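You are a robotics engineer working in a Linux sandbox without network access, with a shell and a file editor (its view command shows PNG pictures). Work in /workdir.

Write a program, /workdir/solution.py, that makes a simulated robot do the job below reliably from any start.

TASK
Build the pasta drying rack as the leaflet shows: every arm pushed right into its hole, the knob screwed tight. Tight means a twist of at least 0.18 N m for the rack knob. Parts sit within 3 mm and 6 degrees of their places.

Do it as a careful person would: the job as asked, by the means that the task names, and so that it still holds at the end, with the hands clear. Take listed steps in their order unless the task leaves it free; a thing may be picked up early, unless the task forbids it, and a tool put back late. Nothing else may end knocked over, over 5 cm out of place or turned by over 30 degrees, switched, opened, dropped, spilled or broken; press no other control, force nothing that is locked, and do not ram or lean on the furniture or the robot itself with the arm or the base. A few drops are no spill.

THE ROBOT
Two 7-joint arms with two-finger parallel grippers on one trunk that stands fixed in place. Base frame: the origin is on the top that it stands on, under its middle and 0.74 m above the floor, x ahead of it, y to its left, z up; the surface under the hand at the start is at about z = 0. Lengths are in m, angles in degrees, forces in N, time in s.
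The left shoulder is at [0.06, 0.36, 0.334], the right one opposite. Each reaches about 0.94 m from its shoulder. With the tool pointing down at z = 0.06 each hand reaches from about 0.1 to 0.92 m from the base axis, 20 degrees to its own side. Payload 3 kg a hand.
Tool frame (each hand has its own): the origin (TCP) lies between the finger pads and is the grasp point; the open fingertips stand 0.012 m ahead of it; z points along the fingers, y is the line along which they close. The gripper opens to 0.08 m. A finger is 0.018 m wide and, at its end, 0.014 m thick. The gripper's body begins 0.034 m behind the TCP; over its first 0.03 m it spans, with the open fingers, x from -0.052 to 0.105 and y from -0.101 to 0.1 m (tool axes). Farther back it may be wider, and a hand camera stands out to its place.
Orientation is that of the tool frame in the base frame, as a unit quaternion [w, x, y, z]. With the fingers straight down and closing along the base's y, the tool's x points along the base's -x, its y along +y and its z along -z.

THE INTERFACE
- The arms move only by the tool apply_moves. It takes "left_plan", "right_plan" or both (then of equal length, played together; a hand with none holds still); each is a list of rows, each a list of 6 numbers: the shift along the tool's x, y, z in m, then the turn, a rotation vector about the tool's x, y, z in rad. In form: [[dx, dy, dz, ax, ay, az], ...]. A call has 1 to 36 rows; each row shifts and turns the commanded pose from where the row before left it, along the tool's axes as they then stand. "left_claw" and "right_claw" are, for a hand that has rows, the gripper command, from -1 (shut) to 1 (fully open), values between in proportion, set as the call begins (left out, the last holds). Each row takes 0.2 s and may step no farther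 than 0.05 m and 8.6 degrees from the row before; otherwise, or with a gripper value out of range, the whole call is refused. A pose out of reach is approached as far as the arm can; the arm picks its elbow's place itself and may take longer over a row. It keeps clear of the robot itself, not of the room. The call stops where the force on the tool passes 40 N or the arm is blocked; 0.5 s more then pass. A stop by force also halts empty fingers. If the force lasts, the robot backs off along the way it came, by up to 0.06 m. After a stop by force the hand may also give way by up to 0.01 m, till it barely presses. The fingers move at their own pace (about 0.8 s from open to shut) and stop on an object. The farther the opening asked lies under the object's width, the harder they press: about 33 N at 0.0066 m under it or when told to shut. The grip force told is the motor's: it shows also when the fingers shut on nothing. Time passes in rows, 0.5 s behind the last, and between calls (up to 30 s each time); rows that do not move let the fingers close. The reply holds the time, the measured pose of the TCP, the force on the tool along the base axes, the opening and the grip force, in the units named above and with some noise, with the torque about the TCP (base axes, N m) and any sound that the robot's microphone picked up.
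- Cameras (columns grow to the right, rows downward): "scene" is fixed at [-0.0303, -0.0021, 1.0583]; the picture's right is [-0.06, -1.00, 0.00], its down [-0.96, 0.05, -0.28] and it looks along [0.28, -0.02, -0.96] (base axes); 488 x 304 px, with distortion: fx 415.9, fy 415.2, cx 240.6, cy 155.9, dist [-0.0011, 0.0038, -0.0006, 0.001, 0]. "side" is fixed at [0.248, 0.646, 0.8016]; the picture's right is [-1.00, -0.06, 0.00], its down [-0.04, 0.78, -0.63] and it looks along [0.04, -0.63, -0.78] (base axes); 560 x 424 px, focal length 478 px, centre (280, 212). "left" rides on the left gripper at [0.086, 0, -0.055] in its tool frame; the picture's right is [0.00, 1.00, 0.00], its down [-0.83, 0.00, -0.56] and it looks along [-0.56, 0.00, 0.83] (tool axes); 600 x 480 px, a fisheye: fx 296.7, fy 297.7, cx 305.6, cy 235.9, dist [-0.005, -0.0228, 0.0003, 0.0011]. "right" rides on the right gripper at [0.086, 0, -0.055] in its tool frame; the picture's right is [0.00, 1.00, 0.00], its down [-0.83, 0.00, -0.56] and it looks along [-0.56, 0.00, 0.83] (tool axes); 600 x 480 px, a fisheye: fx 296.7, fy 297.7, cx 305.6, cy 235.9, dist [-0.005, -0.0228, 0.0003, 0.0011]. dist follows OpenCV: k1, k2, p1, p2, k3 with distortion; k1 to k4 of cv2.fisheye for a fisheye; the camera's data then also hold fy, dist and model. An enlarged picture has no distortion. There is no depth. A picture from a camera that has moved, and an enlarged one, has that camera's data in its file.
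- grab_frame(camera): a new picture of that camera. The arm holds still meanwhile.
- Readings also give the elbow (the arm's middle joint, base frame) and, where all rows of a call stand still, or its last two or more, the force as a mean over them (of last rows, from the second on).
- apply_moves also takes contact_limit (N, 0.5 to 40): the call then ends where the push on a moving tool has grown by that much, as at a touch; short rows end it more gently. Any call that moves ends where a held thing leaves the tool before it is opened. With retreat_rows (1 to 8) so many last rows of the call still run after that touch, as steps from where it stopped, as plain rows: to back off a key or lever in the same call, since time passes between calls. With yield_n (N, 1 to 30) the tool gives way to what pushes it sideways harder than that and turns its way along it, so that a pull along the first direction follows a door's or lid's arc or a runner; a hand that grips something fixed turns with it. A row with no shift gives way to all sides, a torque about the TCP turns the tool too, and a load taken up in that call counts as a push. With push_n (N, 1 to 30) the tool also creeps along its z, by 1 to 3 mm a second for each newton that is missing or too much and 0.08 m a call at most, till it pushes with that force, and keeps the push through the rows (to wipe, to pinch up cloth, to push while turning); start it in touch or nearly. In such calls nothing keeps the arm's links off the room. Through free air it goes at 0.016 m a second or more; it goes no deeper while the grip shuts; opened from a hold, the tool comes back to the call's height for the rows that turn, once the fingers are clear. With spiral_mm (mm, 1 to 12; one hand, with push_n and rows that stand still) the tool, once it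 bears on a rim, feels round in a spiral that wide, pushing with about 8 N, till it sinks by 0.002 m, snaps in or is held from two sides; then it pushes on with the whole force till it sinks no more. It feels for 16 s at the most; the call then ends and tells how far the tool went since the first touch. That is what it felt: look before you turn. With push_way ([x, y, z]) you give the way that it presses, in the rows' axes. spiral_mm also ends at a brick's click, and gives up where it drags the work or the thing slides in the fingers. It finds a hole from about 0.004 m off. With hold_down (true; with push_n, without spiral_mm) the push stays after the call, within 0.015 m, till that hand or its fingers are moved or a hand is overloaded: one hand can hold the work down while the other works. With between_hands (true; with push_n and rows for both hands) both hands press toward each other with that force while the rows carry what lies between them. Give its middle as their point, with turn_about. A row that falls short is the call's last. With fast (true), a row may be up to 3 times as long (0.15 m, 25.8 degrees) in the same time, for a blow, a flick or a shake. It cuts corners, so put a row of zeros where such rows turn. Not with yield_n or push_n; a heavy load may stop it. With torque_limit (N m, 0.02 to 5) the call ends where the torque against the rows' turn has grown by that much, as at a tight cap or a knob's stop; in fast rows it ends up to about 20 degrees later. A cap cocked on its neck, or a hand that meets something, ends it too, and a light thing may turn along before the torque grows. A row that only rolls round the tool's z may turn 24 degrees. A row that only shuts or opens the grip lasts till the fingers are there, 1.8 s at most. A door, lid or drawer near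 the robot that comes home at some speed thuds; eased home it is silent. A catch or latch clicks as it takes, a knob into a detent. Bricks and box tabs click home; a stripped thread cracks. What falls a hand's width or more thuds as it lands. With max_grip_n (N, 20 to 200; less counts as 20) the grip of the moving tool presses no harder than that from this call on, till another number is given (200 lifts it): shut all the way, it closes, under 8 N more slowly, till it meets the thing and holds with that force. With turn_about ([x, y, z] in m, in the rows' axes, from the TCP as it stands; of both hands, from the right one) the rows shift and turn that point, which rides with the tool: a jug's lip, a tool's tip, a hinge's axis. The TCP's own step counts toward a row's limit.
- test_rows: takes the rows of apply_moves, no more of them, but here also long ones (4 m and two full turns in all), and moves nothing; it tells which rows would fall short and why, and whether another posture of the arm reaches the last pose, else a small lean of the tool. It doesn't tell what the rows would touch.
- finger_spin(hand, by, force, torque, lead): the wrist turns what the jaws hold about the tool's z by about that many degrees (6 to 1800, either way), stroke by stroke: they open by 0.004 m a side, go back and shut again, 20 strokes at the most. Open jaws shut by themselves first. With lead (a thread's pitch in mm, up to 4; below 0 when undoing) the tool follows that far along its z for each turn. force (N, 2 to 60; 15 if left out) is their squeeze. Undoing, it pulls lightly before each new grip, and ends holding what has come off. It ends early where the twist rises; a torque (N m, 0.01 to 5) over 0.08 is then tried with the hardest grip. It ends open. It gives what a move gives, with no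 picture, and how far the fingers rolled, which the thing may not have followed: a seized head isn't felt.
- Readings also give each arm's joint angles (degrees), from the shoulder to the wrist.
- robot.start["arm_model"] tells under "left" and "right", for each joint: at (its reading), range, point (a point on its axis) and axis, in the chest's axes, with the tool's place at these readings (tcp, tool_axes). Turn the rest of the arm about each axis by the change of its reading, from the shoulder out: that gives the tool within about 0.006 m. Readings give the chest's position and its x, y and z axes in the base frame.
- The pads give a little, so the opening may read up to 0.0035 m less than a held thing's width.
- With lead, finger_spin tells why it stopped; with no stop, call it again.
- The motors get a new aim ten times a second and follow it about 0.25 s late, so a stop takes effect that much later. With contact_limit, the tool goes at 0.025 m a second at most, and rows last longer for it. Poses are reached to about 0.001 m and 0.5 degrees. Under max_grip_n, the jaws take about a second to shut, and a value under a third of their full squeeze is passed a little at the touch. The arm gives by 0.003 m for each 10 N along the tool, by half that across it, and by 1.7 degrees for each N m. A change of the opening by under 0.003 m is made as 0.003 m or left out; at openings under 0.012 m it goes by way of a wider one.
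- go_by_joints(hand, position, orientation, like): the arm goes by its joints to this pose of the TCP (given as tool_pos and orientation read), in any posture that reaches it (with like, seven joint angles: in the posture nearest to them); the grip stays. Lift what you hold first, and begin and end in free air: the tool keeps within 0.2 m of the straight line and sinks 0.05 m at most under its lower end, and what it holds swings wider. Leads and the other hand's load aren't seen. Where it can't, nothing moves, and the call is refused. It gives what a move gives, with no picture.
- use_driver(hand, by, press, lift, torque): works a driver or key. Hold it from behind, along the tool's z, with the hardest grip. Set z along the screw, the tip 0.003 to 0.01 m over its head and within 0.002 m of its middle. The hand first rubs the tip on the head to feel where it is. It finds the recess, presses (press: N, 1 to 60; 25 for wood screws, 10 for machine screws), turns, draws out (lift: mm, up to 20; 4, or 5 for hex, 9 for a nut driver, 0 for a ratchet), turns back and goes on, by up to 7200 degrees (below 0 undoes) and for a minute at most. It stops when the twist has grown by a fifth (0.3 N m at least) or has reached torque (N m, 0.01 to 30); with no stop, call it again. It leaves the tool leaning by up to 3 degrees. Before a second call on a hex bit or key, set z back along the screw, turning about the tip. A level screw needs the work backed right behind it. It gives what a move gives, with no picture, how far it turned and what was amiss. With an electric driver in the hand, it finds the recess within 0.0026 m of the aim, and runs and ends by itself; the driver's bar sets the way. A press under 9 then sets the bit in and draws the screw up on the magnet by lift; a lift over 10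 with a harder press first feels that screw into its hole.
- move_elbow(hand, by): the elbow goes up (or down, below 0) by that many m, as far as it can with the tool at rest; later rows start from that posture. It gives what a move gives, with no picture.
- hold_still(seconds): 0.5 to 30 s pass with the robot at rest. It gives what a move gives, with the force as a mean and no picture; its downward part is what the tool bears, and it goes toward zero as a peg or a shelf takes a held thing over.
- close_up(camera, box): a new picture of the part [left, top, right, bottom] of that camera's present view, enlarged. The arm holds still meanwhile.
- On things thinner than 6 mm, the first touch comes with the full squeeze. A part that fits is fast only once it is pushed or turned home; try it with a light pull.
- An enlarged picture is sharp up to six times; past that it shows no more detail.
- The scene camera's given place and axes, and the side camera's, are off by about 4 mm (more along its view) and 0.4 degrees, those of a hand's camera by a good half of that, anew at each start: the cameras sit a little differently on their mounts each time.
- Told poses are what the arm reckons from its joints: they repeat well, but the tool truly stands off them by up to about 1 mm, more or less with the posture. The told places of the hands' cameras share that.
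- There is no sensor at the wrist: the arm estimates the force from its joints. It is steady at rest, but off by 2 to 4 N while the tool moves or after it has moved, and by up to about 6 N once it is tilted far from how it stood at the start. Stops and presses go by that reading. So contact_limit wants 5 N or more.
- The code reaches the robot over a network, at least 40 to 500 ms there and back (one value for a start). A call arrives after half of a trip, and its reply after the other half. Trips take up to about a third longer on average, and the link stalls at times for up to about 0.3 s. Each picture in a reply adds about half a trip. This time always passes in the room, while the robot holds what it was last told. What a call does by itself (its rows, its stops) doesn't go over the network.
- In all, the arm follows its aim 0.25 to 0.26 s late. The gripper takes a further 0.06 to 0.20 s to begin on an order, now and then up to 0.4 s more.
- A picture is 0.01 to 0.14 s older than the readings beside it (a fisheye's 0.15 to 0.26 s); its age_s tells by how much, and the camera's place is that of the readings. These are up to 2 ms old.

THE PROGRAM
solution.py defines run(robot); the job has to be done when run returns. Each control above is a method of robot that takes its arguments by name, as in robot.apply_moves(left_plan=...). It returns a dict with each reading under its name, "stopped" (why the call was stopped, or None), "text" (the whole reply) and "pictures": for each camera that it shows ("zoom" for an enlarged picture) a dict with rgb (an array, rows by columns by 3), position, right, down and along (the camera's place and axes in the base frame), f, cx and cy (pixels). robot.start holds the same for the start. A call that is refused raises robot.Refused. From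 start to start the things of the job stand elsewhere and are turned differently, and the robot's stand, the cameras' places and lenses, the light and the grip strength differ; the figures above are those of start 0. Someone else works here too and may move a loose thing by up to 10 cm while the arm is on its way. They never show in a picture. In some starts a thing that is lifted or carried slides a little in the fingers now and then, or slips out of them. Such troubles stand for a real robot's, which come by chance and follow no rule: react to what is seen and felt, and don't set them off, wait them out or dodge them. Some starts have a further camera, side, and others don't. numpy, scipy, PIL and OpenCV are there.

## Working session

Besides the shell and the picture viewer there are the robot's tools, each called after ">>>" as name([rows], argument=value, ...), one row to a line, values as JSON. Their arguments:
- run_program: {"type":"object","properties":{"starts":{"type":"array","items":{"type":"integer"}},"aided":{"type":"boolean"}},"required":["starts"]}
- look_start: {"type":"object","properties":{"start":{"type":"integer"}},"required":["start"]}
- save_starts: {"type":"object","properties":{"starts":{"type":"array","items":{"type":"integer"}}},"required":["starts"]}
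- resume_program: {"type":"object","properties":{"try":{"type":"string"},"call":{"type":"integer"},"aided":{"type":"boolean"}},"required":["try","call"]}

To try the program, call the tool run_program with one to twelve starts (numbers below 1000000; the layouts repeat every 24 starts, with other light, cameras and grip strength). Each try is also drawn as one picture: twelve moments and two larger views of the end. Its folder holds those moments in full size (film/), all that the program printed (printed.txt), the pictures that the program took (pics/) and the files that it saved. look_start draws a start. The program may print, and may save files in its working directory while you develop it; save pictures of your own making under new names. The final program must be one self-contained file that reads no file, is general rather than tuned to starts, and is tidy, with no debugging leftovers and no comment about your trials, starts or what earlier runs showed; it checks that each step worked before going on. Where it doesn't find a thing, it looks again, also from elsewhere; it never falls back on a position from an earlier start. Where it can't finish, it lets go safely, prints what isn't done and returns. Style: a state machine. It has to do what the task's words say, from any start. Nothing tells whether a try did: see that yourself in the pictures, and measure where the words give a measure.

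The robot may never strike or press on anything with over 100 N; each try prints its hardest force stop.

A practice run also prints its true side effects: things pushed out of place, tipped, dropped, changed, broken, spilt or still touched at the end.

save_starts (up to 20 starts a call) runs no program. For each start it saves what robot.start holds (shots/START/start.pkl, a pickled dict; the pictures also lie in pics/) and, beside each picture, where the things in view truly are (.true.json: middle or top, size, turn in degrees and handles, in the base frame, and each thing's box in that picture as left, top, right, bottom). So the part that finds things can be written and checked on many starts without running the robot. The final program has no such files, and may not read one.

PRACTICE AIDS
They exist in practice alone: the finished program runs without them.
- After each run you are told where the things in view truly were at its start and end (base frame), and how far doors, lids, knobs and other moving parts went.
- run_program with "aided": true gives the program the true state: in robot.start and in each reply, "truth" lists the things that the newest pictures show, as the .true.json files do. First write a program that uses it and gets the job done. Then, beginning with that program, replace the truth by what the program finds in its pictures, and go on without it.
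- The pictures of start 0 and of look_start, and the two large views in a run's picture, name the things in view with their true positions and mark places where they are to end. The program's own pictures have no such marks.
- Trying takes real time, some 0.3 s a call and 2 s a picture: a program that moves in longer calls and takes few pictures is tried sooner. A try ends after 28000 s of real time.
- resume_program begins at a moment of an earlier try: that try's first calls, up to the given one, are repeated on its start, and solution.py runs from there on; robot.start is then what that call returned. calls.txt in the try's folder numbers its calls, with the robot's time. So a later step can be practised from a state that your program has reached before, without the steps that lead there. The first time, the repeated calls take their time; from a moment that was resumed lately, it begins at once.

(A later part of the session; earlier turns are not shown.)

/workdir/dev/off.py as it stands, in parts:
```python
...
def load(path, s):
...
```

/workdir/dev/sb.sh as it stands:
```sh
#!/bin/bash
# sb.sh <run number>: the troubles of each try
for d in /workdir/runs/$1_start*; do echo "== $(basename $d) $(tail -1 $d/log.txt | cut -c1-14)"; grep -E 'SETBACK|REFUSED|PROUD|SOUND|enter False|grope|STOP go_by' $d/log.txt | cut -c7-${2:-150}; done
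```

>>> run_program(starts=[57,58,59,60,61,64,65,66,67,68,69,86])

```text
start 57: the program ran to its end; ended at 1289 s after 678 calls; force stops 0; side effects: none; picture: runs/045_start57/film.png
truly, at the start (base frame, m): pasta rack stand middle [0.338, -0.044, 0.141], turned -92.0 degrees; green rack hub middle [0.243, 0.258, 0.021], turned 10.0 degrees; rack arm middle [0.39, 0.34, 0.024], turned 0.0 degrees; rack arm middle [0.389, -0.229, 0.024], turned 0.0 degrees; rack arm middle [0.39, 0.3, 0.024], turned 0.0 degrees; rack arm middle [0.39, -0.269, 0.024], turned 0.0 degrees; rack spacer middle [0.29, -0.167, 0.011], turned 12.0 degrees; white rack hub middle [0.131, 0.183, 0.013], turned -67.0 degrees; rack arm middle [0.39, 0.26, 0.024], turned 0.0 degrees; rack arm middle [0.39, -0.309, 0.024], turned 0.0 degrees; rack arm middle [0.39, 0.22, 0.024], turned 0.0 degrees; rack arm middle [0.39, -0.349, 0.024], turned 0.0 degrees; rack spacer middle [0.226, -0.314, 0.019], turned -70.0 degrees; red rack hub middle [0.244, 0.356, 0.021], turned 105.0 degrees; rack arm middle [0.39, 0.18, 0.024], turned 0.0 degrees; rack arm middle [0.39, -0.389, 0.024], turned 0.0 degrees
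truly, at the end (base frame, m): pasta rack stand middle [0.338, -0.044, 0.141], turned -92.0 degrees; green rack hub middle [0.338, -0.043, 0.163], turned -2.0 degrees; rack arm middle [0.385, 0.029, 0.256], turned 58.0 degrees; rack arm middle [0.334, -0.13, 0.16], turned -92.0 degrees; rack arm middle [0.292, -0.117, 0.256], turned -122.0 degrees; rack arm middle [0.251, -0.04, 0.16], turned 178.0 degrees; rack spacer middle [0.338, -0.043, 0.235], turned 11.0 degrees; white rack hub middle [0.339, -0.044, 0.211], turned -62.0 degrees; rack arm middle [0.415, -0.003, 0.208], turned -152.0 degrees; rack arm middle [0.262, -0.085, 0.208], turned 28.0 degrees; rack arm middle [0.38, -0.121, 0.208], turned 118.0 degrees; rack arm middle [0.298, 0.033, 0.208], turned -62.0 degrees; rack spacer middle [0.338, -0.044, 0.187], turned -32.0 degrees; red rack hub middle [0.339, -0.044, 0.259], turned 148.0 degrees; rack arm middle [0.425, -0.046, 0.16], turned -2.0 degrees; rack arm middle [0.412, -0.09, 0.256], turned -32.0 degrees
The rack is built.

start 58: the program ran to its end; ended at 1229 s after 667 calls; force stops 0; side effects: none; picture: runs/045_start58/film.png
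truly, at the start (base frame, m): pasta rack stand middle [0.254, -0.003, 0.141], turned -93.0 degrees; green rack hub middle [0.253, 0.191, 0.021], turned 71.0 degrees; rack arm middle [0.4, 0.344, 0.024], turned 0.0 degrees; rack arm middle [0.391, -0.229, 0.024], turned 0.0 degrees; rack arm middle [0.4, 0.304, 0.024], turned 0.0 degrees; rack arm middle [0.391, -0.269, 0.024], turned 0.0 degrees; rack spacer middle [0.233, -0.165, 0.011], turned 43.0 degrees; white rack hub middle [0.101, 0.151, 0.013], turned -93.0 degrees; rack arm middle [0.4, 0.264, 0.024], turned 0.0 degrees; rack arm middle [0.391, -0.309, 0.024], turned 0.0 degrees; rack arm middle [0.401, 0.224, 0.024], turned 0.0 degrees; rack arm middle [0.391, -0.349, 0.024], turned 0.0 degrees; rack spacer middle [0.251, -0.33, 0.019], turned -90.0 degrees; red rack hub middle [0.226, 0.304, 0.021], turned 56.0 degrees; rack arm middle [0.401, 0.184, 0.024], turned 0.0 degrees; rack arm middle [0.392, -0.389, 0.024], turned 0.0 degrees
truly, at the end (base frame, m): pasta rack stand middle [0.254, -0.003, 0.141], turned -93.0 degrees; green rack hub middle [0.254, -0.003, 0.163], turned 88.0 degrees; rack arm middle [0.18, 0.043, 0.256], turned -32.0 degrees; rack arm middle [0.25, -0.09, 0.16], turned -92.0 degrees; rack arm middle [0.216, 0.074, 0.208], turned -63.0 degrees; rack arm middle [0.177, -0.043, 0.208], turned 27.0 degrees; rack spacer middle [0.254, -0.004, 0.235], turned 116.0 degrees; white rack hub middle [0.255, -0.004, 0.211], turned -64.0 degrees; rack arm middle [0.293, -0.082, 0.208], turned 116.0 degrees; rack arm middle [0.333, 0.034, 0.208], turned 25.0 degrees; rack arm middle [0.341, -0.006, 0.16], turned -2.0 degrees; rack arm middle [0.208, -0.077, 0.256], turned 58.0 degrees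; rack spacer middle [0.255, -0.004, 0.187], turned -90.0 degrees; red rack hub middle [0.254, -0.004, 0.259], turned 57.0 degrees; rack arm middle [0.167, 0.001, 0.16], turned 177.0 degrees; rack arm middle [0.327, -0.051, 0.256], turned 147.0 degrees
The rack is built.

start 59: the program ran to its end; ended at 1271 s after 683 calls; force stops 0; side effects: none; picture: runs/045_start59/film.png
truly, at the start (base frame, m): pasta rack stand middle [0.243, -0.102, 0.141], turned 152.0 degrees; green rack hub middle [0.113, 0.114, 0.013], turned 22.0 degrees; rack arm middle [0.39, 0.29, 0.024], turned 0.0 degrees; rack arm middle [0.39, -0.275, 0.024], turned 0.0 degrees; rack arm middle [0.39, 0.25, 0.024], turned 0.0 degrees; rack arm middle [0.39, -0.315, 0.024], turned 0.0 degrees; rack spacer middle [0.216, -0.299, 0.019], turned 123.0 degrees; white rack hub middle [0.248, 0.28, 0.021], turned -60.0 degrees; rack arm middle [0.39, 0.21, 0.024], turned 0.0 degrees; rack arm middle [0.39, -0.355, 0.024], turned 0.0 degrees; rack arm middle [0.39, 0.17, 0.024], turned 0.0 degrees; rack arm middle [0.39, -0.395, 0.024], turned 0.0 degrees; rack spacer middle [0.414, -0.214, 0.011], turned -124.0 degrees; red rack hub middle [0.221, 0.19, 0.021], turned -82.0 degrees; rack arm middle [0.39, 0.13, 0.024], turned 0.0 degrees; rack arm middle [0.39, -0.435, 0.024], turned 0.0 degrees
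truly, at the end (base frame, m): pasta rack stand middle [0.288, -0.08, 0.141], turned 152.0 degrees; green rack hub middle [0.288, -0.08, 0.163], turned -28.0 degrees; rack arm middle [0.243, -0.005, 0.256], turned 121.0 degrees; rack arm middle [0.247, -0.157, 0.16], turned 62.0 degrees; rack arm middle [0.334, -0.153, 0.256], turned 122.0 degrees; rack arm middle [0.328, -0.003, 0.16], turned -118.0 degrees; rack spacer middle [0.288, -0.08, 0.235], turned 122.0 degrees; white rack hub middle [0.288, -0.08, 0.211], turned -88.0 degrees; rack arm middle [0.201, -0.083, 0.208], turned -178.0 degrees; rack arm middle [0.285, 0.007, 0.208], turned 92.0 degrees; rack arm middle [0.291, -0.167, 0.208], turned -87.0 degrees; rack arm middle [0.374, -0.078, 0.208], turned -179.0 degrees; rack spacer middle [0.288, -0.08, 0.187], turned -88.0 degrees; red rack hub middle [0.288, -0.08, 0.259], turned -148.0 degrees; rack arm middle [0.365, -0.12, 0.16], turned 153.0 degrees; rack arm middle [0.363, -0.033, 0.256], turned -148.0 degrees
The rack is built.

start 60: the program ran to its end; ended at 1484 s after 732 calls; force stops 0; side effects: none; picture: runs/045_start60/film.png
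truly, at the start (base frame, m): pasta rack stand middle [0.293, -0.048, 0.141], turned -93.0 degrees; green rack hub middle [0.143, 0.197, 0.013], turned -53.0 degrees; rack arm middle [0.39, 0.34, 0.024], turned 0.0 degrees; rack arm middle [0.407, -0.238, 0.024], turned -3.0 degrees; rack arm middle [0.39, 0.3, 0.024], turned 0.0 degrees; rack arm middle [0.405, -0.278, 0.024], turned -3.0 degrees; rack spacer middle [0.24, -0.341, 0.019], turned -170.0 degrees; white rack hub middle [0.248, 0.33, 0.021], turned -60.0 degrees; rack arm middle [0.39, 0.26, 0.024], turned 0.0 degrees; rack arm middle [0.403, -0.318, 0.024], turned -3.0 degrees; rack arm middle [0.39, 0.22, 0.024], turned 0.0 degrees; rack arm middle [0.401, -0.358, 0.024], turned -3.0 degrees; rack spacer middle [0.253, -0.172, 0.011], turned 105.0 degrees; red rack hub middle [0.045, 0.126, 0.013], turned 30.0 degrees; rack arm middle [0.39, 0.18, 0.024], turned 0.0 degrees; rack arm middle [0.398, -0.398, 0.024], turned -3.0 degrees
truly, at the end (base frame, m): pasta rack stand middle [0.293, -0.047, 0.141], turned -92.0 degrees; green rack hub middle [0.293, -0.048, 0.163], turned -92.0 degrees; rack arm middle [0.219, -0.002, 0.256], turned 148.0 degrees; rack arm middle [0.29, -0.135, 0.159], turned 88.0 degrees; rack arm middle [0.246, -0.121, 0.256], turned 58.0 degrees; rack arm middle [0.206, -0.045, 0.16], turned -2.0 degrees; rack spacer middle [0.292, -0.048, 0.187], turned -171.0 degrees; white rack hub middle [0.292, -0.048, 0.211], turned -62.0 degrees; rack arm middle [0.332, -0.125, 0.208], turned 117.0 degrees; rack arm middle [0.251, 0.029, 0.208], turned -62.0 degrees; rack arm middle [0.215, -0.088, 0.208], turned 27.0 degrees; rack arm middle [0.369, -0.008, 0.208], turned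 -152.0 degrees; rack spacer middle [0.292, -0.048, 0.235], turned 88.0 degrees; red rack hub middle [0.293, -0.048, 0.259], turned -32.0 degrees; rack arm middle [0.296, 0.039, 0.16], turned 88.0 degrees; rack arm middle [0.366, -0.094, 0.256], turned 147.0 degrees
The rack is built.

start 61: the program ran to its end; ended at 1279 s after 727 calls; force stops 0; side effects: none; picture: runs/045_start61/film.png
truly, at the start (base frame, m): pasta rack stand middle [0.22, -0.141, 0.141], turned -69.0 degrees; green rack hub middle [0.248, 0.05, 0.021], turned -90.0 degrees; rack arm middle [0.39, 0.24, 0.024], turned 0.0 degrees; rack arm middle [0.389, -0.331, 0.024], turned 0.0 degrees; rack arm middle [0.39, 0.2, 0.024], turned 0.0 degrees; rack arm middle [0.389, -0.371, 0.024], turned 0.0 degrees; rack spacer middle [0.223, -0.354, 0.019], turned 57.0 degrees; white rack hub middle [0.248, 0.23, 0.021], turned -60.0 degrees; rack arm middle [0.39, 0.16, 0.024], turned 0.0 degrees; rack arm middle [0.389, -0.411, 0.024], turned 0.0 degrees; rack arm middle [0.39, 0.12, 0.024], turned 0.0 degrees; rack arm middle [0.388, -0.451, 0.024], turned 0.0 degrees; rack spacer middle [0.225, -0.288, 0.017], turned -102.0 degrees; red rack hub middle [0.196, 0.134, 0.019], turned -64.0 degrees; rack arm middle [0.39, 0.08, 0.024], turned 0.0 degrees; rack arm middle [0.388, -0.491, 0.024], turned 0.0 degrees
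truly, at the end (base frame, m): pasta rack stand middle [0.336, -0.136, 0.141], turned -69.0 degrees; green rack hub middle [0.335, -0.136, 0.163], turned -69.0 degrees; rack arm middle [0.25, -0.123, 0.256], turned -9.0 degrees; rack arm middle [0.367, -0.217, 0.16], turned 111.0 degrees; rack arm middle [0.281, -0.203, 0.208], turned -129.0 degrees; rack arm middle [0.416, -0.104, 0.16], turned -158.0 degrees; rack spacer middle [0.336, -0.136, 0.235], turned -53.0 degrees; white rack hub middle [0.336, -0.135, 0.211], turned -129.0 degrees; rack arm middle [0.268, -0.081, 0.208], turned 142.0 degrees; rack arm middle [0.39, -0.067, 0.208], turned 51.0 degrees; rack arm middle [0.404, -0.19, 0.208], turned -39.0 degrees; rack arm middle [0.323, -0.222, 0.256], turned -99.0 degrees; rack spacer middle [0.336, -0.135, 0.187], turned 156.0 degrees; red rack hub middle [0.336, -0.136, 0.259], turned -99.0 degrees; rack arm middle [0.304, -0.055, 0.16], turned 111.0 degrees; rack arm middle [0.422, -0.149, 0.256], turned 171.0 degrees
The rack is built.

start 64: the program ran to its end; ended at 1514 s after 679 calls; force stops 0; side effects: none; picture: runs/045_start64/film.png
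truly, at the start (base frame, m): pasta rack stand middle [0.293, -0.105, 0.141], turned 180.0 degrees; green rack hub middle [0.183, 0.04, 0.017], turned 14.0 degrees; rack arm middle [0.39, 0.24, 0.024], turned 0.0 degrees; rack arm middle [0.373, -0.318, 0.024], turned 4.0 degrees; rack arm middle [0.39, 0.2, 0.024], turned 0.0 degrees; rack arm middle [0.375, -0.358, 0.024], turned 4.0 degrees; rack spacer middle [0.243, -0.416, 0.019], turned 67.0 degrees; white rack hub middle [0.248, 0.23, 0.021], turned -60.0 degrees; rack arm middle [0.39, 0.16, 0.024], turned 0.0 degrees; rack arm middle [0.378, -0.398, 0.024], turned 4.0 degrees; rack arm middle [0.39, 0.12, 0.024], turned 0.0 degrees; rack arm middle [0.381, -0.438, 0.024], turned 4.0 degrees; rack spacer middle [0.444, -0.265, 0.015], turned -144.0 degrees; red rack hub middle [0.077, 0.165, 0.013], turned 75.0 degrees; rack arm middle [0.39, 0.08, 0.024], turned 0.0 degrees; rack arm middle [0.384, -0.478, 0.024], turned 4.0 degrees
truly, at the end (base frame, m): pasta rack stand middle [0.322, -0.104, 0.141], turned -180.0 degrees; green rack hub middle [0.322, -0.104, 0.163], turned 0.0 degrees; rack arm middle [0.279, -0.18, 0.256], turned 60.0 degrees; rack arm middle [0.322, -0.191, 0.16], turned 90.0 degrees; rack arm middle [0.398, -0.06, 0.208], turned -150.0 degrees; rack arm middle [0.366, -0.178, 0.208], turned -60.0 degrees; rack spacer middle [0.322, -0.103, 0.235], turned 143.0 degrees; white rack hub middle [0.323, -0.103, 0.211], turned -150.0 degrees; rack arm middle [0.279, -0.028, 0.208], turned -60.0 degrees; rack arm middle [0.397, -0.149, 0.256], turned -31.0 degrees; rack arm middle [0.322, -0.017, 0.16], turned 90.0 degrees; rack arm middle [0.248, -0.147, 0.208], turned 30.0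 degrees; rack spacer middle [0.323, -0.103, 0.187], turned -143.0 degrees; red rack hub middle [0.322, -0.104, 0.259], turned 60.0 degrees; rack arm middle [0.235, -0.104, 0.16], turned 0.0 degrees; rack arm middle [0.246, -0.06, 0.256], turned -30.0 degrees
The rack is built.

start 65: the program ran to its end; ended at 1386 s after 711 calls; force stops 0; side effects: none; picture: runs/045_start65/film.png
truly, at the start (base frame, m): pasta rack stand middle [0.282, 0.076, 0.141], turned -169.0 degrees; green rack hub middle [0.248, 0.25, 0.021], turned -90.0 degrees; rack arm middle [0.39, 0.44, 0.024], turned 0.0 degrees; rack arm middle [0.39, -0.125, 0.024], turned 0.0 degrees; rack arm middle [0.39, 0.4, 0.024], turned 0.0 degrees; rack arm middle [0.39, -0.165, 0.024], turned 0.0 degrees; rack spacer middle [0.228, -0.139, 0.019], turned 33.0 degrees; white rack hub middle [0.248, 0.43, 0.021], turned -60.0 degrees; rack arm middle [0.39, 0.36, 0.024], turned 0.0 degrees; rack arm middle [0.39, -0.205, 0.024], turned 0.0 degrees; rack arm middle [0.39, 0.32, 0.024], turned 0.0 degrees; rack arm middle [0.39, -0.245, 0.024], turned 0.0 degrees; rack spacer middle [0.241, -0.065, 0.011], turned -142.0 degrees; red rack hub middle [0.106, 0.201, 0.013], turned 137.0 degrees; rack arm middle [0.39, 0.28, 0.024], turned 0.0 degrees; rack arm middle [0.39, -0.285, 0.024], turned 0.0 degrees
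truly, at the end (base frame, m): pasta rack stand middle [0.305, 0.077, 0.141], turned -169.0 degrees; green rack hub middle [0.305, 0.077, 0.163], turned -79.0 degrees; rack arm middle [0.223, 0.107, 0.256], turned -20.0 degrees; rack arm middle [0.219, 0.061, 0.16], turned -169.0 degrees; rack arm middle [0.248, 0.142, 0.208], turned -49.0 degrees; rack arm middle [0.39, 0.093, 0.16], turned 10.0 degrees; rack spacer middle [0.305, 0.077, 0.235], turned 59.0 degrees; white rack hub middle [0.305, 0.077, 0.211], turned -139.0 degrees; rack arm middle [0.239, 0.02, 0.208], turned -139.0 degrees; rack arm middle [0.371, 0.134, 0.208], turned -139.0 degrees; rack arm middle [0.363, 0.012, 0.208], turned 131.0 degrees; rack arm middle [0.333, 0.16, 0.256], turned -108.0 degrees; rack spacer middle [0.305, 0.077, 0.187], turned -131.0 degrees; red rack hub middle [0.305, 0.078, 0.259], turned -109.0 degrees; rack arm middle [0.288, 0.163, 0.16], turned 101.0 degrees; rack arm middle [0.387, 0.05, 0.256], turned 161.0 degrees
The rack is built.

start 66: the program ran to its end; ended at 1315 s after 667 calls; force stops 0; side effects: none; picture: runs/045_start66/film.png
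truly, at the start (base frame, m): pasta rack stand middle [0.219, 0.002, 0.141], turned 86.0 degrees; green rack hub middle [0.205, 0.148, 0.019], turned 176.0 degrees; rack arm middle [0.39, 0.39, 0.024], turned 0.0 degrees; rack arm middle [0.384, -0.174, 0.024], turned -5.0 degrees; rack arm middle [0.39, 0.35, 0.024], turned 0.0 degrees; rack arm middle [0.381, -0.214, 0.024], turned -5.0 degrees; rack spacer middle [0.241, -0.263, 0.019], turned -64.0 degrees; white rack hub middle [0.12, 0.173, 0.013], turned 150.0 degrees; rack arm middle [0.39, 0.31, 0.024], turned 0.0 degrees; rack arm middle [0.377, -0.254, 0.024], turned -5.0 degrees; rack arm middle [0.39, 0.27, 0.024], turned 0.0 degrees; rack arm middle [0.374, -0.294, 0.024], turned -5.0 degrees; rack spacer middle [0.429, -0.132, 0.016], turned -85.0 degrees; red rack hub middle [0.248, 0.29, 0.021], turned -30.0 degrees; rack arm middle [0.39, 0.23, 0.024], turned 0.0 degrees; rack arm middle [0.371, -0.334, 0.024], turned -5.0 degrees
truly, at the end (base frame, m): pasta rack stand middle [0.218, 0.002, 0.141], turned 86.0 degrees; green rack hub middle [0.219, 0.002, 0.163], turned 176.0 degrees; rack arm middle [0.29, -0.047, 0.256], turned -35.0 degrees; rack arm middle [0.225, 0.089, 0.16], turned -94.0 degrees; rack arm middle [0.146, 0.051, 0.256], turned -34.0 degrees; rack arm middle [0.212, -0.084, 0.16], turned -95.0 degrees; rack spacer middle [0.218, 0.002, 0.235], turned -69.0 degrees; white rack hub middle [0.219, 0.002, 0.211], turned -64.0 degrees; rack arm middle [0.181, 0.08, 0.208], turned -64.0 degrees; rack arm middle [0.141, -0.036, 0.208], turned 26.0 degrees; rack arm middle [0.256, -0.076, 0.208], turned 116.0 degrees; rack arm middle [0.297, 0.039, 0.208], turned 25.0 degrees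; rack spacer middle [0.219, 0.002, 0.187], turned -58.0 degrees; red rack hub middle [0.218, 0.002, 0.259], turned -34.0 degrees; rack arm middle [0.132, 0.009, 0.16], turned -5.0 degrees; rack arm middle [0.169, -0.069, 0.256], turned 56.0 degrees
The rack is built.

start 67: the program ran to its end; ended at 1321 s after 660 calls; force stops 0; side effects: none; picture: runs/045_start67/film.png
truly, at the start (base frame, m): pasta rack stand middle [0.29, -0.016, 0.141], turned -179.0 degrees; green rack hub middle [0.146, 0.134, 0.013], turned 118.0 degrees; rack arm middle [0.39, 0.34, 0.024], turned 0.0 degrees; rack arm middle [0.396, -0.234, 0.024], turned 2.0 degrees; rack arm middle [0.39, 0.3, 0.024], turned 0.0 degrees; rack arm middle [0.397, -0.273, 0.024], turned 2.0 degrees; rack spacer middle [0.251, -0.23, 0.019], turned -111.0 degrees; white rack hub middle [0.248, 0.33, 0.021], turned -60.0 degrees; rack arm middle [0.39, 0.26, 0.024], turned 0.0 degrees; rack arm middle [0.398, -0.313, 0.024], turned 2.0 degrees; rack arm middle [0.39, 0.22, 0.024], turned 0.0 degrees; rack arm middle [0.4, -0.353, 0.024], turned 2.0 degrees; rack spacer middle [0.361, -0.192, 0.016], turned 17.0 degrees; red rack hub middle [0.248, 0.24, 0.021], turned -30.0 degrees; rack arm middle [0.39, 0.18, 0.024], turned 0.0 degrees; rack arm middle [0.401, -0.393, 0.024], turned 2.0 degrees
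truly, at the end (base frame, m): pasta rack stand middle [0.29, -0.017, 0.141], turned -179.0 degrees; green rack hub middle [0.29, -0.016, 0.163], turned 91.0 degrees; rack arm middle [0.366, -0.06, 0.256], turned 151.0 degrees; rack arm middle [0.203, -0.018, 0.16], turned 1.0 degrees; rack arm middle [0.334, -0.091, 0.208], turned 121.0 degrees; rack arm middle [0.214, -0.058, 0.208], turned 28.0 degrees; rack spacer middle [0.29, -0.017, 0.235], turned -111.0 degrees; white rack hub middle [0.29, -0.016, 0.211], turned -59.0 degrees; rack arm middle [0.245, 0.058, 0.208], turned -59.0 degrees; rack arm middle [0.364, 0.028, 0.208], turned -149.0 degrees; rack arm middle [0.378, -0.016, 0.16], turned -180.0 degrees; rack arm middle [0.247, -0.093, 0.256], turned 60.0 degrees; rack spacer middle [0.291, -0.017, 0.187], turned 32.0 degrees; red rack hub middle [0.29, -0.017, 0.259], turned -29.0 degrees; rack arm middle [0.29, -0.103, 0.16], turned -90.0 degrees; rack arm middle [0.214, 0.025, 0.256], turned -29.0 degrees
The rack is built.

start 68: the program ran to its end; ended at 1365 s after 679 calls; force stops 0; side effects: none; picture: runs/045_start68/film.png
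truly, at the start (base frame, m): pasta rack stand middle [0.312, -0.118, 0.141], turned -86.0 degrees; green rack hub middle [0.133, 0.035, 0.013], turned -153.0 degrees; rack arm middle [0.39, 0.24, 0.024], turned 0.0 degrees; rack arm middle [0.39, -0.325, 0.024], turned 0.0 degrees; rack arm middle [0.39, 0.2, 0.024], turned 0.0 degrees; rack arm middle [0.39, -0.365, 0.024], turned 0.0 degrees; rack spacer middle [0.244, -0.265, 0.011], turned 102.0 degrees; white rack hub middle [0.246, 0.056, 0.021], turned 46.0 degrees; rack arm middle [0.39, 0.16, 0.024], turned 0.0 degrees; rack arm middle [0.39, -0.405, 0.024], turned 0.0 degrees; rack arm middle [0.39, 0.12, 0.024], turned 0.0 degrees; rack arm middle [0.39, -0.445, 0.024], turned 0.0 degrees; rack spacer middle [0.258, -0.371, 0.019], turned 91.0 degrees; red rack hub middle [0.094, 0.181, 0.013], turned 134.0 degrees; rack arm middle [0.39, 0.08, 0.024], turned 0.0 degrees; rack arm middle [0.39, -0.485, 0.024], turned 0.0 degrees
truly, at the end (base frame, m): pasta rack stand middle [0.366, -0.118, 0.141], turned -86.0 degrees; green rack hub middle [0.365, -0.118, 0.163], turned -176.0 degrees; rack arm middle [0.444, -0.157, 0.256], turned -26.0 degrees; rack arm middle [0.452, -0.112, 0.159], turned 4.0 degrees; rack arm middle [0.294, -0.167, 0.208], turned 34.0 degrees; rack arm middle [0.359, -0.031, 0.159], turned 94.0 degrees; rack spacer middle [0.366, -0.119, 0.187], turned 135.0 degrees; white rack hub middle [0.366, -0.118, 0.211], turned 34.0 degrees; rack arm middle [0.438, -0.069, 0.208], turned 34.0 degrees; rack arm middle [0.319, -0.046, 0.208], turned 123.0 degrees; rack arm middle [0.415, -0.19, 0.208], turned -55.0 degrees; rack arm middle [0.328, -0.197, 0.256], turned 64.0 degrees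; rack spacer middle [0.365, -0.118, 0.235], turned 93.0 degrees; red rack hub middle [0.366, -0.119, 0.259], turned 154.0 degrees; rack arm middle [0.371, -0.205, 0.16], turned 94.0 degrees; rack arm middle [0.287, -0.081, 0.256], turned -25.0 degrees
The rack is built.

start 69: the program ran to its end; ended at 1414 s after 687 calls; force stops 0; side effects: none; picture: runs/045_start69/film.png
truly, at the start (base frame, m): pasta rack stand middle [0.312, -0.127, 0.141], turned -85.0 degrees; green rack hub middle [0.131, 0.033, 0.013], turned 36.0 degrees; rack arm middle [0.39, 0.24, 0.024], turned 0.0 degrees; rack arm middle [0.39, -0.325, 0.024], turned 0.0 degrees; rack arm middle [0.39, 0.2, 0.024], turned 0.0 degrees; rack arm middle [0.39, -0.365, 0.024], turned 0.0 degrees; rack spacer middle [0.279, -0.262, 0.011], turned 162.0 degrees; white rack hub middle [0.248, 0.23, 0.021], turned -60.0 degrees; rack arm middle [0.39, 0.16, 0.024], turned 0.0 degrees; rack arm middle [0.39, -0.405, 0.024], turned 0.0 degrees; rack arm middle [0.39, 0.12, 0.024], turned 0.0 degrees; rack arm middle [0.39, -0.445, 0.024], turned 0.0 degrees; rack spacer middle [0.449, -0.261, 0.011], turned 139.0 degrees; red rack hub middle [0.153, 0.18, 0.013], turned 8.0 degrees; rack arm middle [0.39, 0.08, 0.024], turned 0.0 degrees; rack arm middle [0.39, -0.485, 0.024], turned 0.0 degrees
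truly, at the end (base frame, m): pasta rack stand middle [0.321, -0.097, 0.141], turned -85.0 degrees; green rack hub middle [0.321, -0.097, 0.163], turned 5.0 degrees; rack arm middle [0.25, -0.147, 0.208], turned 35.0 degrees; rack arm middle [0.314, -0.01, 0.16], turned 95.0 degrees; rack arm middle [0.392, -0.047, 0.208], turned -145.0 degrees; rack arm middle [0.271, -0.026, 0.208], turned 125.0 degrees; rack spacer middle [0.321, -0.096, 0.235], turned 169.0 degrees; white rack hub middle [0.321, -0.097, 0.211], turned -55.0 degrees; rack arm middle [0.371, -0.168, 0.208], turned 125.0 degrees; rack arm middle [0.399, -0.134, 0.256], turned -26.0 degrees; rack arm middle [0.329, -0.184, 0.16], turned 95.0 degrees; rack arm middle [0.285, -0.176, 0.256], turned 66.0 degrees; rack spacer middle [0.32, -0.097, 0.187], turned 142.0 degrees; red rack hub middle [0.321, -0.097, 0.259], turned 65.0 degrees; rack arm middle [0.234, -0.104, 0.16], turned 5.0 degrees; rack arm middle [0.241, -0.061, 0.256], turned -24.0 degrees
The rack is built.

start 86: the program ran to its end; ended at 1162 s after 676 calls; force stops 0; side effects: none; picture: runs/045_start86/film.png
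truly, at the start (base frame, m): pasta rack stand middle [0.246, -0.269, 0.141], turned -80.0 degrees; green rack hub middle [0.124, -0.077, 0.013], turned -40.0 degrees; rack arm middle [0.39, 0.14, 0.024], turned 0.0 degrees; rack arm middle [0.399, -0.427, 0.024], turned -2.0 degrees; rack arm middle [0.39, 0.1, 0.024], turned 0.0 degrees; rack arm middle [0.398, -0.467, 0.024], turned -2.0 degrees; rack spacer middle [0.276, -0.515, 0.019], turned 179.0 degrees; white rack hub middle [0.248, 0.13, 0.021], turned -60.0 degrees; rack arm middle [0.39, 0.06, 0.024], turned 0.0 degrees; rack arm middle [0.396, -0.507, 0.024], turned -2.0 degrees; rack arm middle [0.39, 0.02, 0.024], turned 0.0 degrees; rack arm middle [0.395, -0.547, 0.024], turned -2.0 degrees; rack spacer middle [0.228, -0.516, 0.019], turned 26.0 degrees; red rack hub middle [0.113, 0.105, 0.013], turned -137.0 degrees; rack arm middle [0.39, -0.02, 0.024], turned 0.0 degrees; rack arm middle [0.393, -0.587, 0.024], turned -2.0 degrees
truly, at the end (base frame, m): pasta rack stand middle [0.388, -0.209, 0.141], turned -80.0 degrees; green rack hub middle [0.388, -0.209, 0.163], turned 10.0 degrees; rack arm middle [0.322, -0.265, 0.208], turned -140.0 degrees; rack arm middle [0.306, -0.179, 0.256], turned 160.0 degrees; rack arm middle [0.333, -0.141, 0.208], turned 129.0 degrees; rack arm middle [0.443, -0.275, 0.208], turned -51.0 degrees; rack spacer middle [0.388, -0.209, 0.187], turned -142.0 degrees; white rack hub middle [0.388, -0.208, 0.211], turned -50.0 degrees; rack arm middle [0.473, -0.195, 0.16], turned -171.0 degrees; rack arm middle [0.456, -0.153, 0.208], turned 39.0 degrees; rack arm middle [0.373, -0.123, 0.16], turned 100.0 degrees; rack arm middle [0.358, -0.291, 0.256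], turned 69.0 degrees; rack spacer middle [0.388, -0.208, 0.235], turned 80.0 degrees; red rack hub middle [0.388, -0.209, 0.259], turned 159.0 degrees; rack arm middle [0.402, -0.295, 0.16], turned 99.0 degrees; rack arm middle [0.469, -0.241, 0.256], turned 158.0 degrees
The rack is built.
```

```bash
cd /workdir; dev/sb.sh 045 110; for d in runs/045*; do echo $d $(grep -c "torque asked" $d/log.txt) $(grep "fit knob" $d/log.txt | tail -1 | awk '{print $6,$8,$9,$10}') $(cat $d/printed.txt | tail -1); done; ls runs/045_start86 runs/045_start86/film | grep -v "^[fk][0-9]"
```

```text
== 045_start57  2773 1289.4 c
 192.0 c99 REFUSED go_by_joints it found no way there; nothing moved
 193.9 c100 REFUSED go_by_joints it found no way there; nothing moved
 469.3 c268 SETBACK pick the hand met something at the spacer
 517.8 c294   grope True [338.5, -43.5, 290.4] [-1.8, 2.3, 0.8]
 796.8 c467   grope True [338.4, -43.1, 287.5] [-0.4, -1.6, 1.3]
== 045_start58  2716 1228.5 c
== 045_start59  2696 1270.6 c
 623.9 c363 REFUSED go_by_joints it found no way there; nothing moved
== 045_start60  2981 1484.0 c
 214.3 c107 SETBACK pick the red hub slipped out
 296.0 c148 SETBACK pick the green hub slipped out
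 903.2 c495   grope True [293.8, -47.4, 285.8] [2.9, 2.1, -0.2]
 952.7 c514 REFUSED go_by_joints it found no way there; nothing moved
== 045_start61  2748 1278.5 c
 277.9 c165 REFUSED go_by_joints it found no way there; nothing moved
 458.2 c281 SETBACK pick the spacer is not where it was
 478.1 c292 SETBACK pick the spacer is not where it was
 505.5 c306 REFUSED go_by_joints it found no way there; nothing moved
 542.4 c327 REFUSED go_by_joints it found no way there; nothing moved
 852.2 c540 REFUSED go_by_joints it found no way there; nothing moved
== 045_start64  2986 1514.2 c
 599.8 c288 SETBACK pick the white hub slipped out
 943.0 c460   grope True [322.7, -102.2, 258.8] [-3.8, -2.7, 1.0]
 990.2 c486   grope True [323.1, -103.3, 286.3] [-1.3, -2.2, -0.2]
== 045_start65  2862 1386.3 c
 279.2 c141 SETBACK pick the green hub slipped out
 710.4 c393   enter False F [-5.4, -3.9, -0.9]
 749.1 c419 REFUSED go_by_joints it found no way there; nothing moved
== 045_start66  2733 1315.2 c
 148.5 c73 REFUSED go_by_joints it found no way there; nothing moved
 150.5 c74 REFUSED go_by_joints it found no way there; nothing moved
 526.8 c286   grope True [218.2, 3.5, 257.3] [0.1, -4.7, 1.3]
== 045_start67  2748 1321.3 c
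 449.2 c250   grope True [294.2, -17.1, 285.8] [-1.5, -1.3, 0.3]
 777.4 c437 REFUSED go_by_joints it found no way there; nothing moved
1291.1 c640   arm (4, 1) True PROUD
== 045_start68  2827 1364.7 c
 287.5 c140 REFUSED go_by_joints it found no way there; nothing moved
 287.5 c140 REFUSED go_by_joints it found no way there; nothing moved
 411.4 c205 REFUSED go_by_joints it found no way there; nothing moved
 411.4 c205 REFUSED go_by_joints it found no way there; nothing moved
 411.4 c205 REFUSED go_by_joints it found no way there; nothing moved
 413.8 c206 REFUSED go_by_joints it found no way there; nothing moved
 446.9 c220 REFUSED go_by_joints it found no way there; nothing moved
 846.5 c452   grope True [366.5, -118.0, 286.5] [-1.0, 0.6, 1.3]
 860.9 c459 REFUSED go_by_joints it found no way there; nothing moved
 863.6 c460 REFUSED go_by_joints it found no way there; nothing moved
== 045_start69  2850 1414.3 c
 612.4 c321   grope True [320.4, -96.8, 284.1] [-0.6, 1.0, 1.9]
 880.9 c469   grope True [321.7, -96.2, 287.8] [0.0, 1.6, 1.4]
== 045_start86  2604 1161.6 c
 177.3 c111   grope True [387.2, -209.3, 284.4] [-0.9, -0.3, -0.7]
 697.4 c464   grope True [389.8, -210.0, 284.0] [-2.2, 1.0, 1.2]
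 782.6 c518 REFUSED go_by_joints it found no way there; nothing moved
1128.5 c647   arm (0, 0) True PROUD
runs/045_start57 4 q0.82 p[338.8, -42.8, 289.2] The rack is built.
runs/045_start58 4 q0.64 p[254.2, -3.8, 288.6] The rack is built.
runs/045_start59 4 q0.79 p[287.2, -79.7, 288.7] The rack is built.
runs/045_start60 4 q0.82 p[292.5, -48.4, 288.9] The rack is built.
runs/045_start61 4 q0.70 p[335.3, -135.8, 288.6] The rack is built.
runs/045_start64 4 q0.87 p[322.2, -104.0, 289.1] The rack is built.
runs/045_start65 4 q0.83 p[304.9, 77.6, 289.0] The rack is built.
runs/045_start66 4 q0.76 p[217.8, 1.8, 289.4] The rack is built.
runs/045_start67 4 q0.77 p[290.4, -17.2, 289.0] The rack is built.
runs/045_start68 4 q0.80 p[365.3, -119.4, 289.1] The rack is built.
runs/045_start69 4 q0.86 p[320.7, -97.9, 288.7] The rack is built.
runs/045_start86 4 q0.80 p[388.3, -208.5, 288.4] The rack is built.
runs/045_start86:
bare.png
calls.txt
film
film.png
log.txt
moves.txt
pics
printed.txt
solution.py

runs/045_start86/film:
00_0s.png
01_38s.png
02_75s.png
03_122s.png
04_177s.png
05_255s.png
06_392s.png
07_544s.png
08_709s.png
09_830s.png
10_983s.png
11_1162s.png
```

View /workdir/runs/045_start86/film.png

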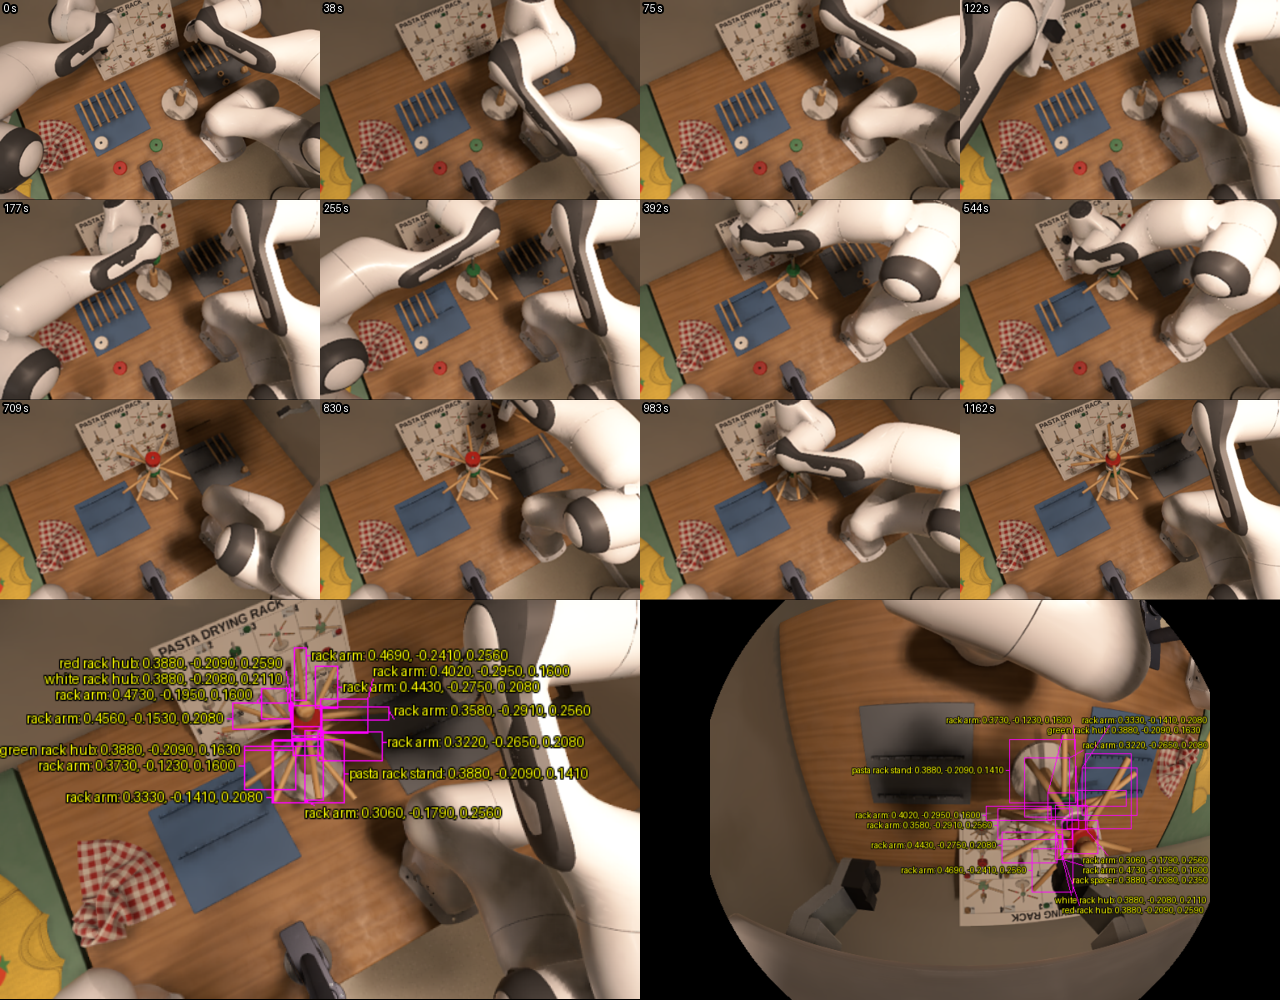

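```bash
cd /workdir && ls; ls dev | tr '\n' ' '; echo; ls runs | sed 's/_start.*//' | sort -u | tr '\n' ' '; echo; ls shots/0 shots/0/pics; ./py - <<'P'
import json,glob
f=glob.glob('/workdir/shots/0/pics/*scene*.true.json')[0]
d=json.load(open(f)); print(type(d)); 
T=d if isinstance(d,list) else d.get('things',d)
for t in (T[:4] if isinstance(T,list) else T.items()): print(t)
P
```

```text
__pycache__
dev
pics
py
runs
shots
solution.py
src
start0
an.py build.sh dims.py drop.py ed.py fitvis.py flip.py flip2.py free.py g3.py gaps.py grips.py hook.py layout.py lib0.py lint.py m0.png m1.png map.py mod.py mont.py off.py plays.py resume.sh sb.sh show.py sim.py svy.py t_cal.py t_cap.py t_gbj.py t_park.py t_roll.py t_scale.py t_spi.py t_survey.py t_trk.py tile.py truth.py v.png v1.png v2.png v4.png v5.png vis.py 
003 004 005 006 007 008 009 010 011 012 013 014 015 016 017 018 019 020 021 022 023 024 025 026 027 028 029 030 031 032 033 034 035 036 037 038 039 040 041 042 043 044 045 
shots/0:
pics
start.pkl

shots/0/pics:
000_left.json
000_left.png
000_left.true.json
000_right.json
000_right.png
000_right.true.json
000_scene.json
000_scene.png
000_scene.true.json
000_side.json
000_side.png
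000_side.true.json
<class 'dict'>
{'name': 'pasta rack stand', 'centre': [0.226, -0.043, 0.141], 'size': [0.17, 0.17, 0.281], 'yaw': 176.0, 'tilt': 0, 'foot_top_z': [0.0, 0.281], 'box': [218, 141, 284, 208]}
{'name': 'green rack hub', 'centre': [0.029, 0.1, 0.013], 'size': [0.058, 0.058, 0.026], 'yaw': -106.0, 'tilt': 0, 'foot_top_z': [0.0, 0.026], 'box': [185, 243, 209, 269]}
{'name': 'rack arm', 'centre': [0.34, 0.34, 0.024], 'size': [0.15, 0.012, 0.012], 'yaw': 0.0, 'tilt': 0, 'foot_top_z': [0.018, 0.03], 'box': [99, 113, 105, 167]}
{'name': 'rack arm', 'centre': [0.334, -0.232, 0.024], 'size': [0.15, 0.012, 0.012], 'yaw': 1.0, 'tilt': 0, 'foot_top_z': [0.018, 0.03], 'box': [314, 103, 326, 158]}
```

View /workdir/start0/pics/000_side.png

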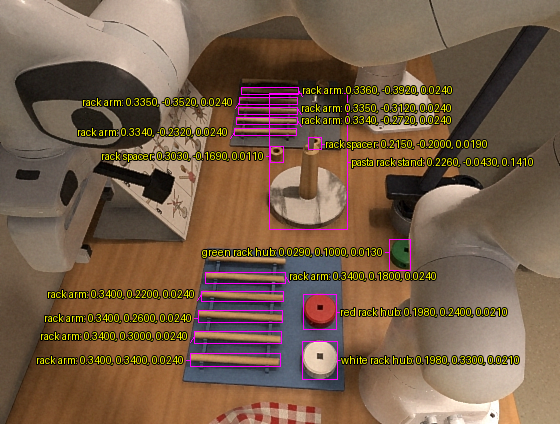

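```bash
cd /workdir && grep -h "SOUND" runs/*/log.txt | sed 's/.*SOUND//' | sort | uniq -c | sort -rn | head; head -c 1500 dev/t_spi.py; echo; head -c 900 dev/t_cap.py; echo; grep -h "pressed" runs/045_start57/log.txt | cut -c1-100; grep -h "fit arm" runs/045_start57/log.txt | cut -c1-120 | tail -14; cat dev/plays.py | head -30
```

```text
     16  heard: thud
def _prepare(j):
    def thread(self):
        w, rack = self.worker, self.bench.rack
        way = self.over_post()
        for dx, dy, da in [(0,0,0),(-1,0,0),(1.5,1,0),(1.5,-1.5,2),(3,0,0)]:
            g = way.goal * Pose((dx / 1000, dy / 1000, 0), rot(np.radians(da) * UP))
            w.aim(g.shifted(way.leads[-1]))
            for _ in range(2):
                t = self.body.reading['time']
                r = self.body.reading = self.robot.apply_moves(right_plan=[[0.0] * 6], push_n=8, spiral_mm=3)
                print(dx, dy, da, 'at', _mm((g.inverse() * w.tool).p), 't', round(r['time'] - t, 1), r['stopped'], '|', [l for l in r['text'].split(chr(10)) if not l.startswith(('left','right','chest','time'))], r['right_force'], r['right_moment'], _mm(w.tool.p))
                if w.tool.p[2] < 0.28: break
            self.body.glide(w.hand, Pose((*w.tool.p[:2], 0.31), w.tool.R), pace=0.01); print('up', _mm(w.tool.p))
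            w.move(way.poses()[0], settle=2)
            p0 = rack.pose.p; w.measure_stand(); print('   stand moved', _mm(way.goal.R.T @ (rack.pose.p - p0))[:2])
            way = min(threadings(rack, w.held.pose), key=lambda way: w.tool.gap(way.goal)[1])
        return State.END
    Job.thread = thread
    j.body.correction['right'] = Pose(np.array([1.2, -2.7, -1.9]) / 1e3, rot(np.radians([-0.265, -0.012, -0.055])))

def _prepare(j):
    def thread(self):
        w, rack = self.worker, self.bench.rack
        way = self.over_post()
        for dx, dy, da in [(0,0,0),(1,0,0),(-1,0,0),(2,0,0),(-2,0,0),(0,1,0),(0,-1,0),(0,2,0),(0,-2,0),(0,0,3),(0,0,-3),(0,0,6),(0,0,-6)]:
            g = way.goal * Pose((dx / 1000, dy / 1000, 0), rot(np.radians(da) * UP))
            w.aim(g.shifted(way.leads[-1]))
            e0 = (g.inverse() * w.tool).p
            F0 = self.body.force(w.hand)
            left = w.feel(g.shifted(0.02 * UP), 9)
            self.body.rest()
            print(dx, dy, da, 'start', _mm(e0[:2]), 'left', round(left * 1000, 1), 'off', _mm((g.inverse() * w.tool).p[:2]), 'F', (w.tool.R.T @ (self.body.force(w.hand) - F0)).round(1))
            w.move(g.shifted(way.leads[-1]), pace=0.01)
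            w.move(way.poses()[0], settle=2)
            p0 = rack.pose.p; w.measure_stand(); print('   stand 
  627  299.6 c160   pressed [0.3, 4.2, 1.4] -0.4
  716  339.7 c186   pressed [1.1, -5.2, -0.5] -0.8
  824  388.3 c217   pressed [-7.6, 1.3, -1.6] -0.1
  926  438.1 c249   pressed [5.0, -0.8, -1.1] -0.1
 1266  602.3 c348   pressed [2.0, -3.3, 1.6] -0.4
 1373  655.5 c380   pressed [-4.9, -2.5, -0.8] -0.5
 1476  705.0 c409   pressed [3.9, 1.1, -0.3] -0.5
 1605  762.2 c444   pressed [-2.6, 3.6, 1.9] 0.1
 1903  881.2 c519   pressed [-2.9, -3.6, 0.2] -1.0
 2022  921.0 c546   pressed [3.7, -2.7, 0.0] -0.9
 2140  962.2 c574   pressed [2.5, 4.6, 1.0] -0.4
 2246 1014.0 c603   pressed [-4.0, 0.4, 1.3] -1.4
 2152  967.0 c579   fit arm q0.54 s0.85 p[344.5, -34.3, 259.0] d[0.1, 0.4, 1.0] [0.3, -0.4, -0.0] yaw57.9 
 2256 1018.4 c608   fit arm q0.76 s0.84 p[328.0, -38.4, 259.0] d[-0.0, 0.2, 0.3] [0.0, -0.2, -0.0] yaw147.9 
 2719 1248.5 c651   fit arm q0.85 s0.80 p[349.0, -43.0, 162.9] d[-0.2, -0.6, -1.7] [0.1, 0.2, 0.0] yaw-2.1 
 2721 1248.5 c652   fit arm q0.85 s0.81 p[349.7, -37.7, 211.0] d[-0.1, 0.3, 0.4] [0.1, -0.4, -0.0] yaw27.9 
 2723 1248.5 c653   fit arm q0.89 s0.81 p[345.3, -32.9, 258.9] d[-0.2, 0.1, 0.3] [-0.1, -0.7, -0.0] yaw57.9 
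 2730 1255.0 c657   fit arm q0.94 s0.80 p[339.0, -31.0, 162.9] d[-0.2, -0.3, 0.8] [0.4, 0.2, -0.0] yaw87.9 
 2732 1255.0 c658   fit arm q0.96 s0.81 p[333.0, -33.2, 211.0] d[-0.1, -0.1, 0.1] [0.0, -0.4, 0.0] yaw117.9 
 2734 1255.0 c659   fit arm q0.88 s0.81 p[328.0, -37.4, 259.0] d[-0.1, -0.3, 0.6] [-0.2, -1.1, 0.0] yaw147.9 
 2742 1261.6 c663   fit arm q0.87 s0.80 p[326.1, -42.4, 163.3] d[0.2, 1.0, 1.0] [0.1, -0.5, -0.0] yaw177.9 
 2744 1261.6 c664   fit arm q0.82 s0.81 p[328.2, -50.0, 211.4] d[0.3, -0.3, 0.5] [0.0, 1.0, 0.0] yaw-152.1 
 2746 1261.6 c665   fit arm q0.83 s0.81 p[332.7, -54.3, 259.1] d[-0.0, -0.1, 0.2] [-0.3, -0.5, 0.0] yaw-122.2 
 2758 1273.3 c670   fit arm q0.95 s0.80 p[337.7, -55.0, 163.3] d[0.2, 1.0, -0.3] [-0.3, -0.2, -0.0] yaw-92.1 
 2760 1273.3 c671   fit arm q0.92 s0.81 p[345.0, -54.4, 211.0] d[-0.1, -0.0, 0.5] [0.1, -0.5, -0.0] yaw-62.1 
 2761 1273.3 c672   fit arm q0.79 s0.81 p[348.8, -49.2, 259.1] d[0.0, -0.2, -0.7] [-0.3, -0.6, 0.0] yaw-32.1 
import re,sys,glob,numpy as np
A=[];B=[]
for d in sorted(glob.glob(f'/workdir/runs/{sys.argv[1]}_start*')):
    H={};last=None;pr=None
    for l in open(d+'/log.txt'):
        if 'pressed' in l: pr=l.split()[-1]
        if 'fit arm' in l: last=float(re.search(r' d\[([^\]]*)\]',l).group(1).split(',')[2])
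        m=re.search(r'  arm \((\d), (\d)\) True',l)
        if m:
            H.setdefault(m.group(1)+m.group(2),[]).append(last)
    print(d[-7:],' '.join(f"{k}:{'/'.join(str(x) for x in (v if len(v)<3 else [v[0],v[-1]]))}" for k,v in sorted(H.items())))
    A+=[v[0] for v in H.values() if len(v)>1];B+=[v[-1] for v in H.values() if len(v)>1]
print(np.mean(A),np.std(A),np.mean(B),np.std(B),np.corrcoef(A,B)[0,1])
```

```bash
cd /workdir && ls pics | head; ls runs/003* runs/004* runs/005* | head -60; grep -il "leaflet\|leaf" dev/*.py | head
```

```text
runs/003_start5:
pics

runs/004_start5:
calls.txt
film
film.png
pics
printed.txt
solution.py

runs/005_start5:
calls.txt
film
film.png
pics
printed.txt
solution.py
dev/hook.py
dev/map.py
```

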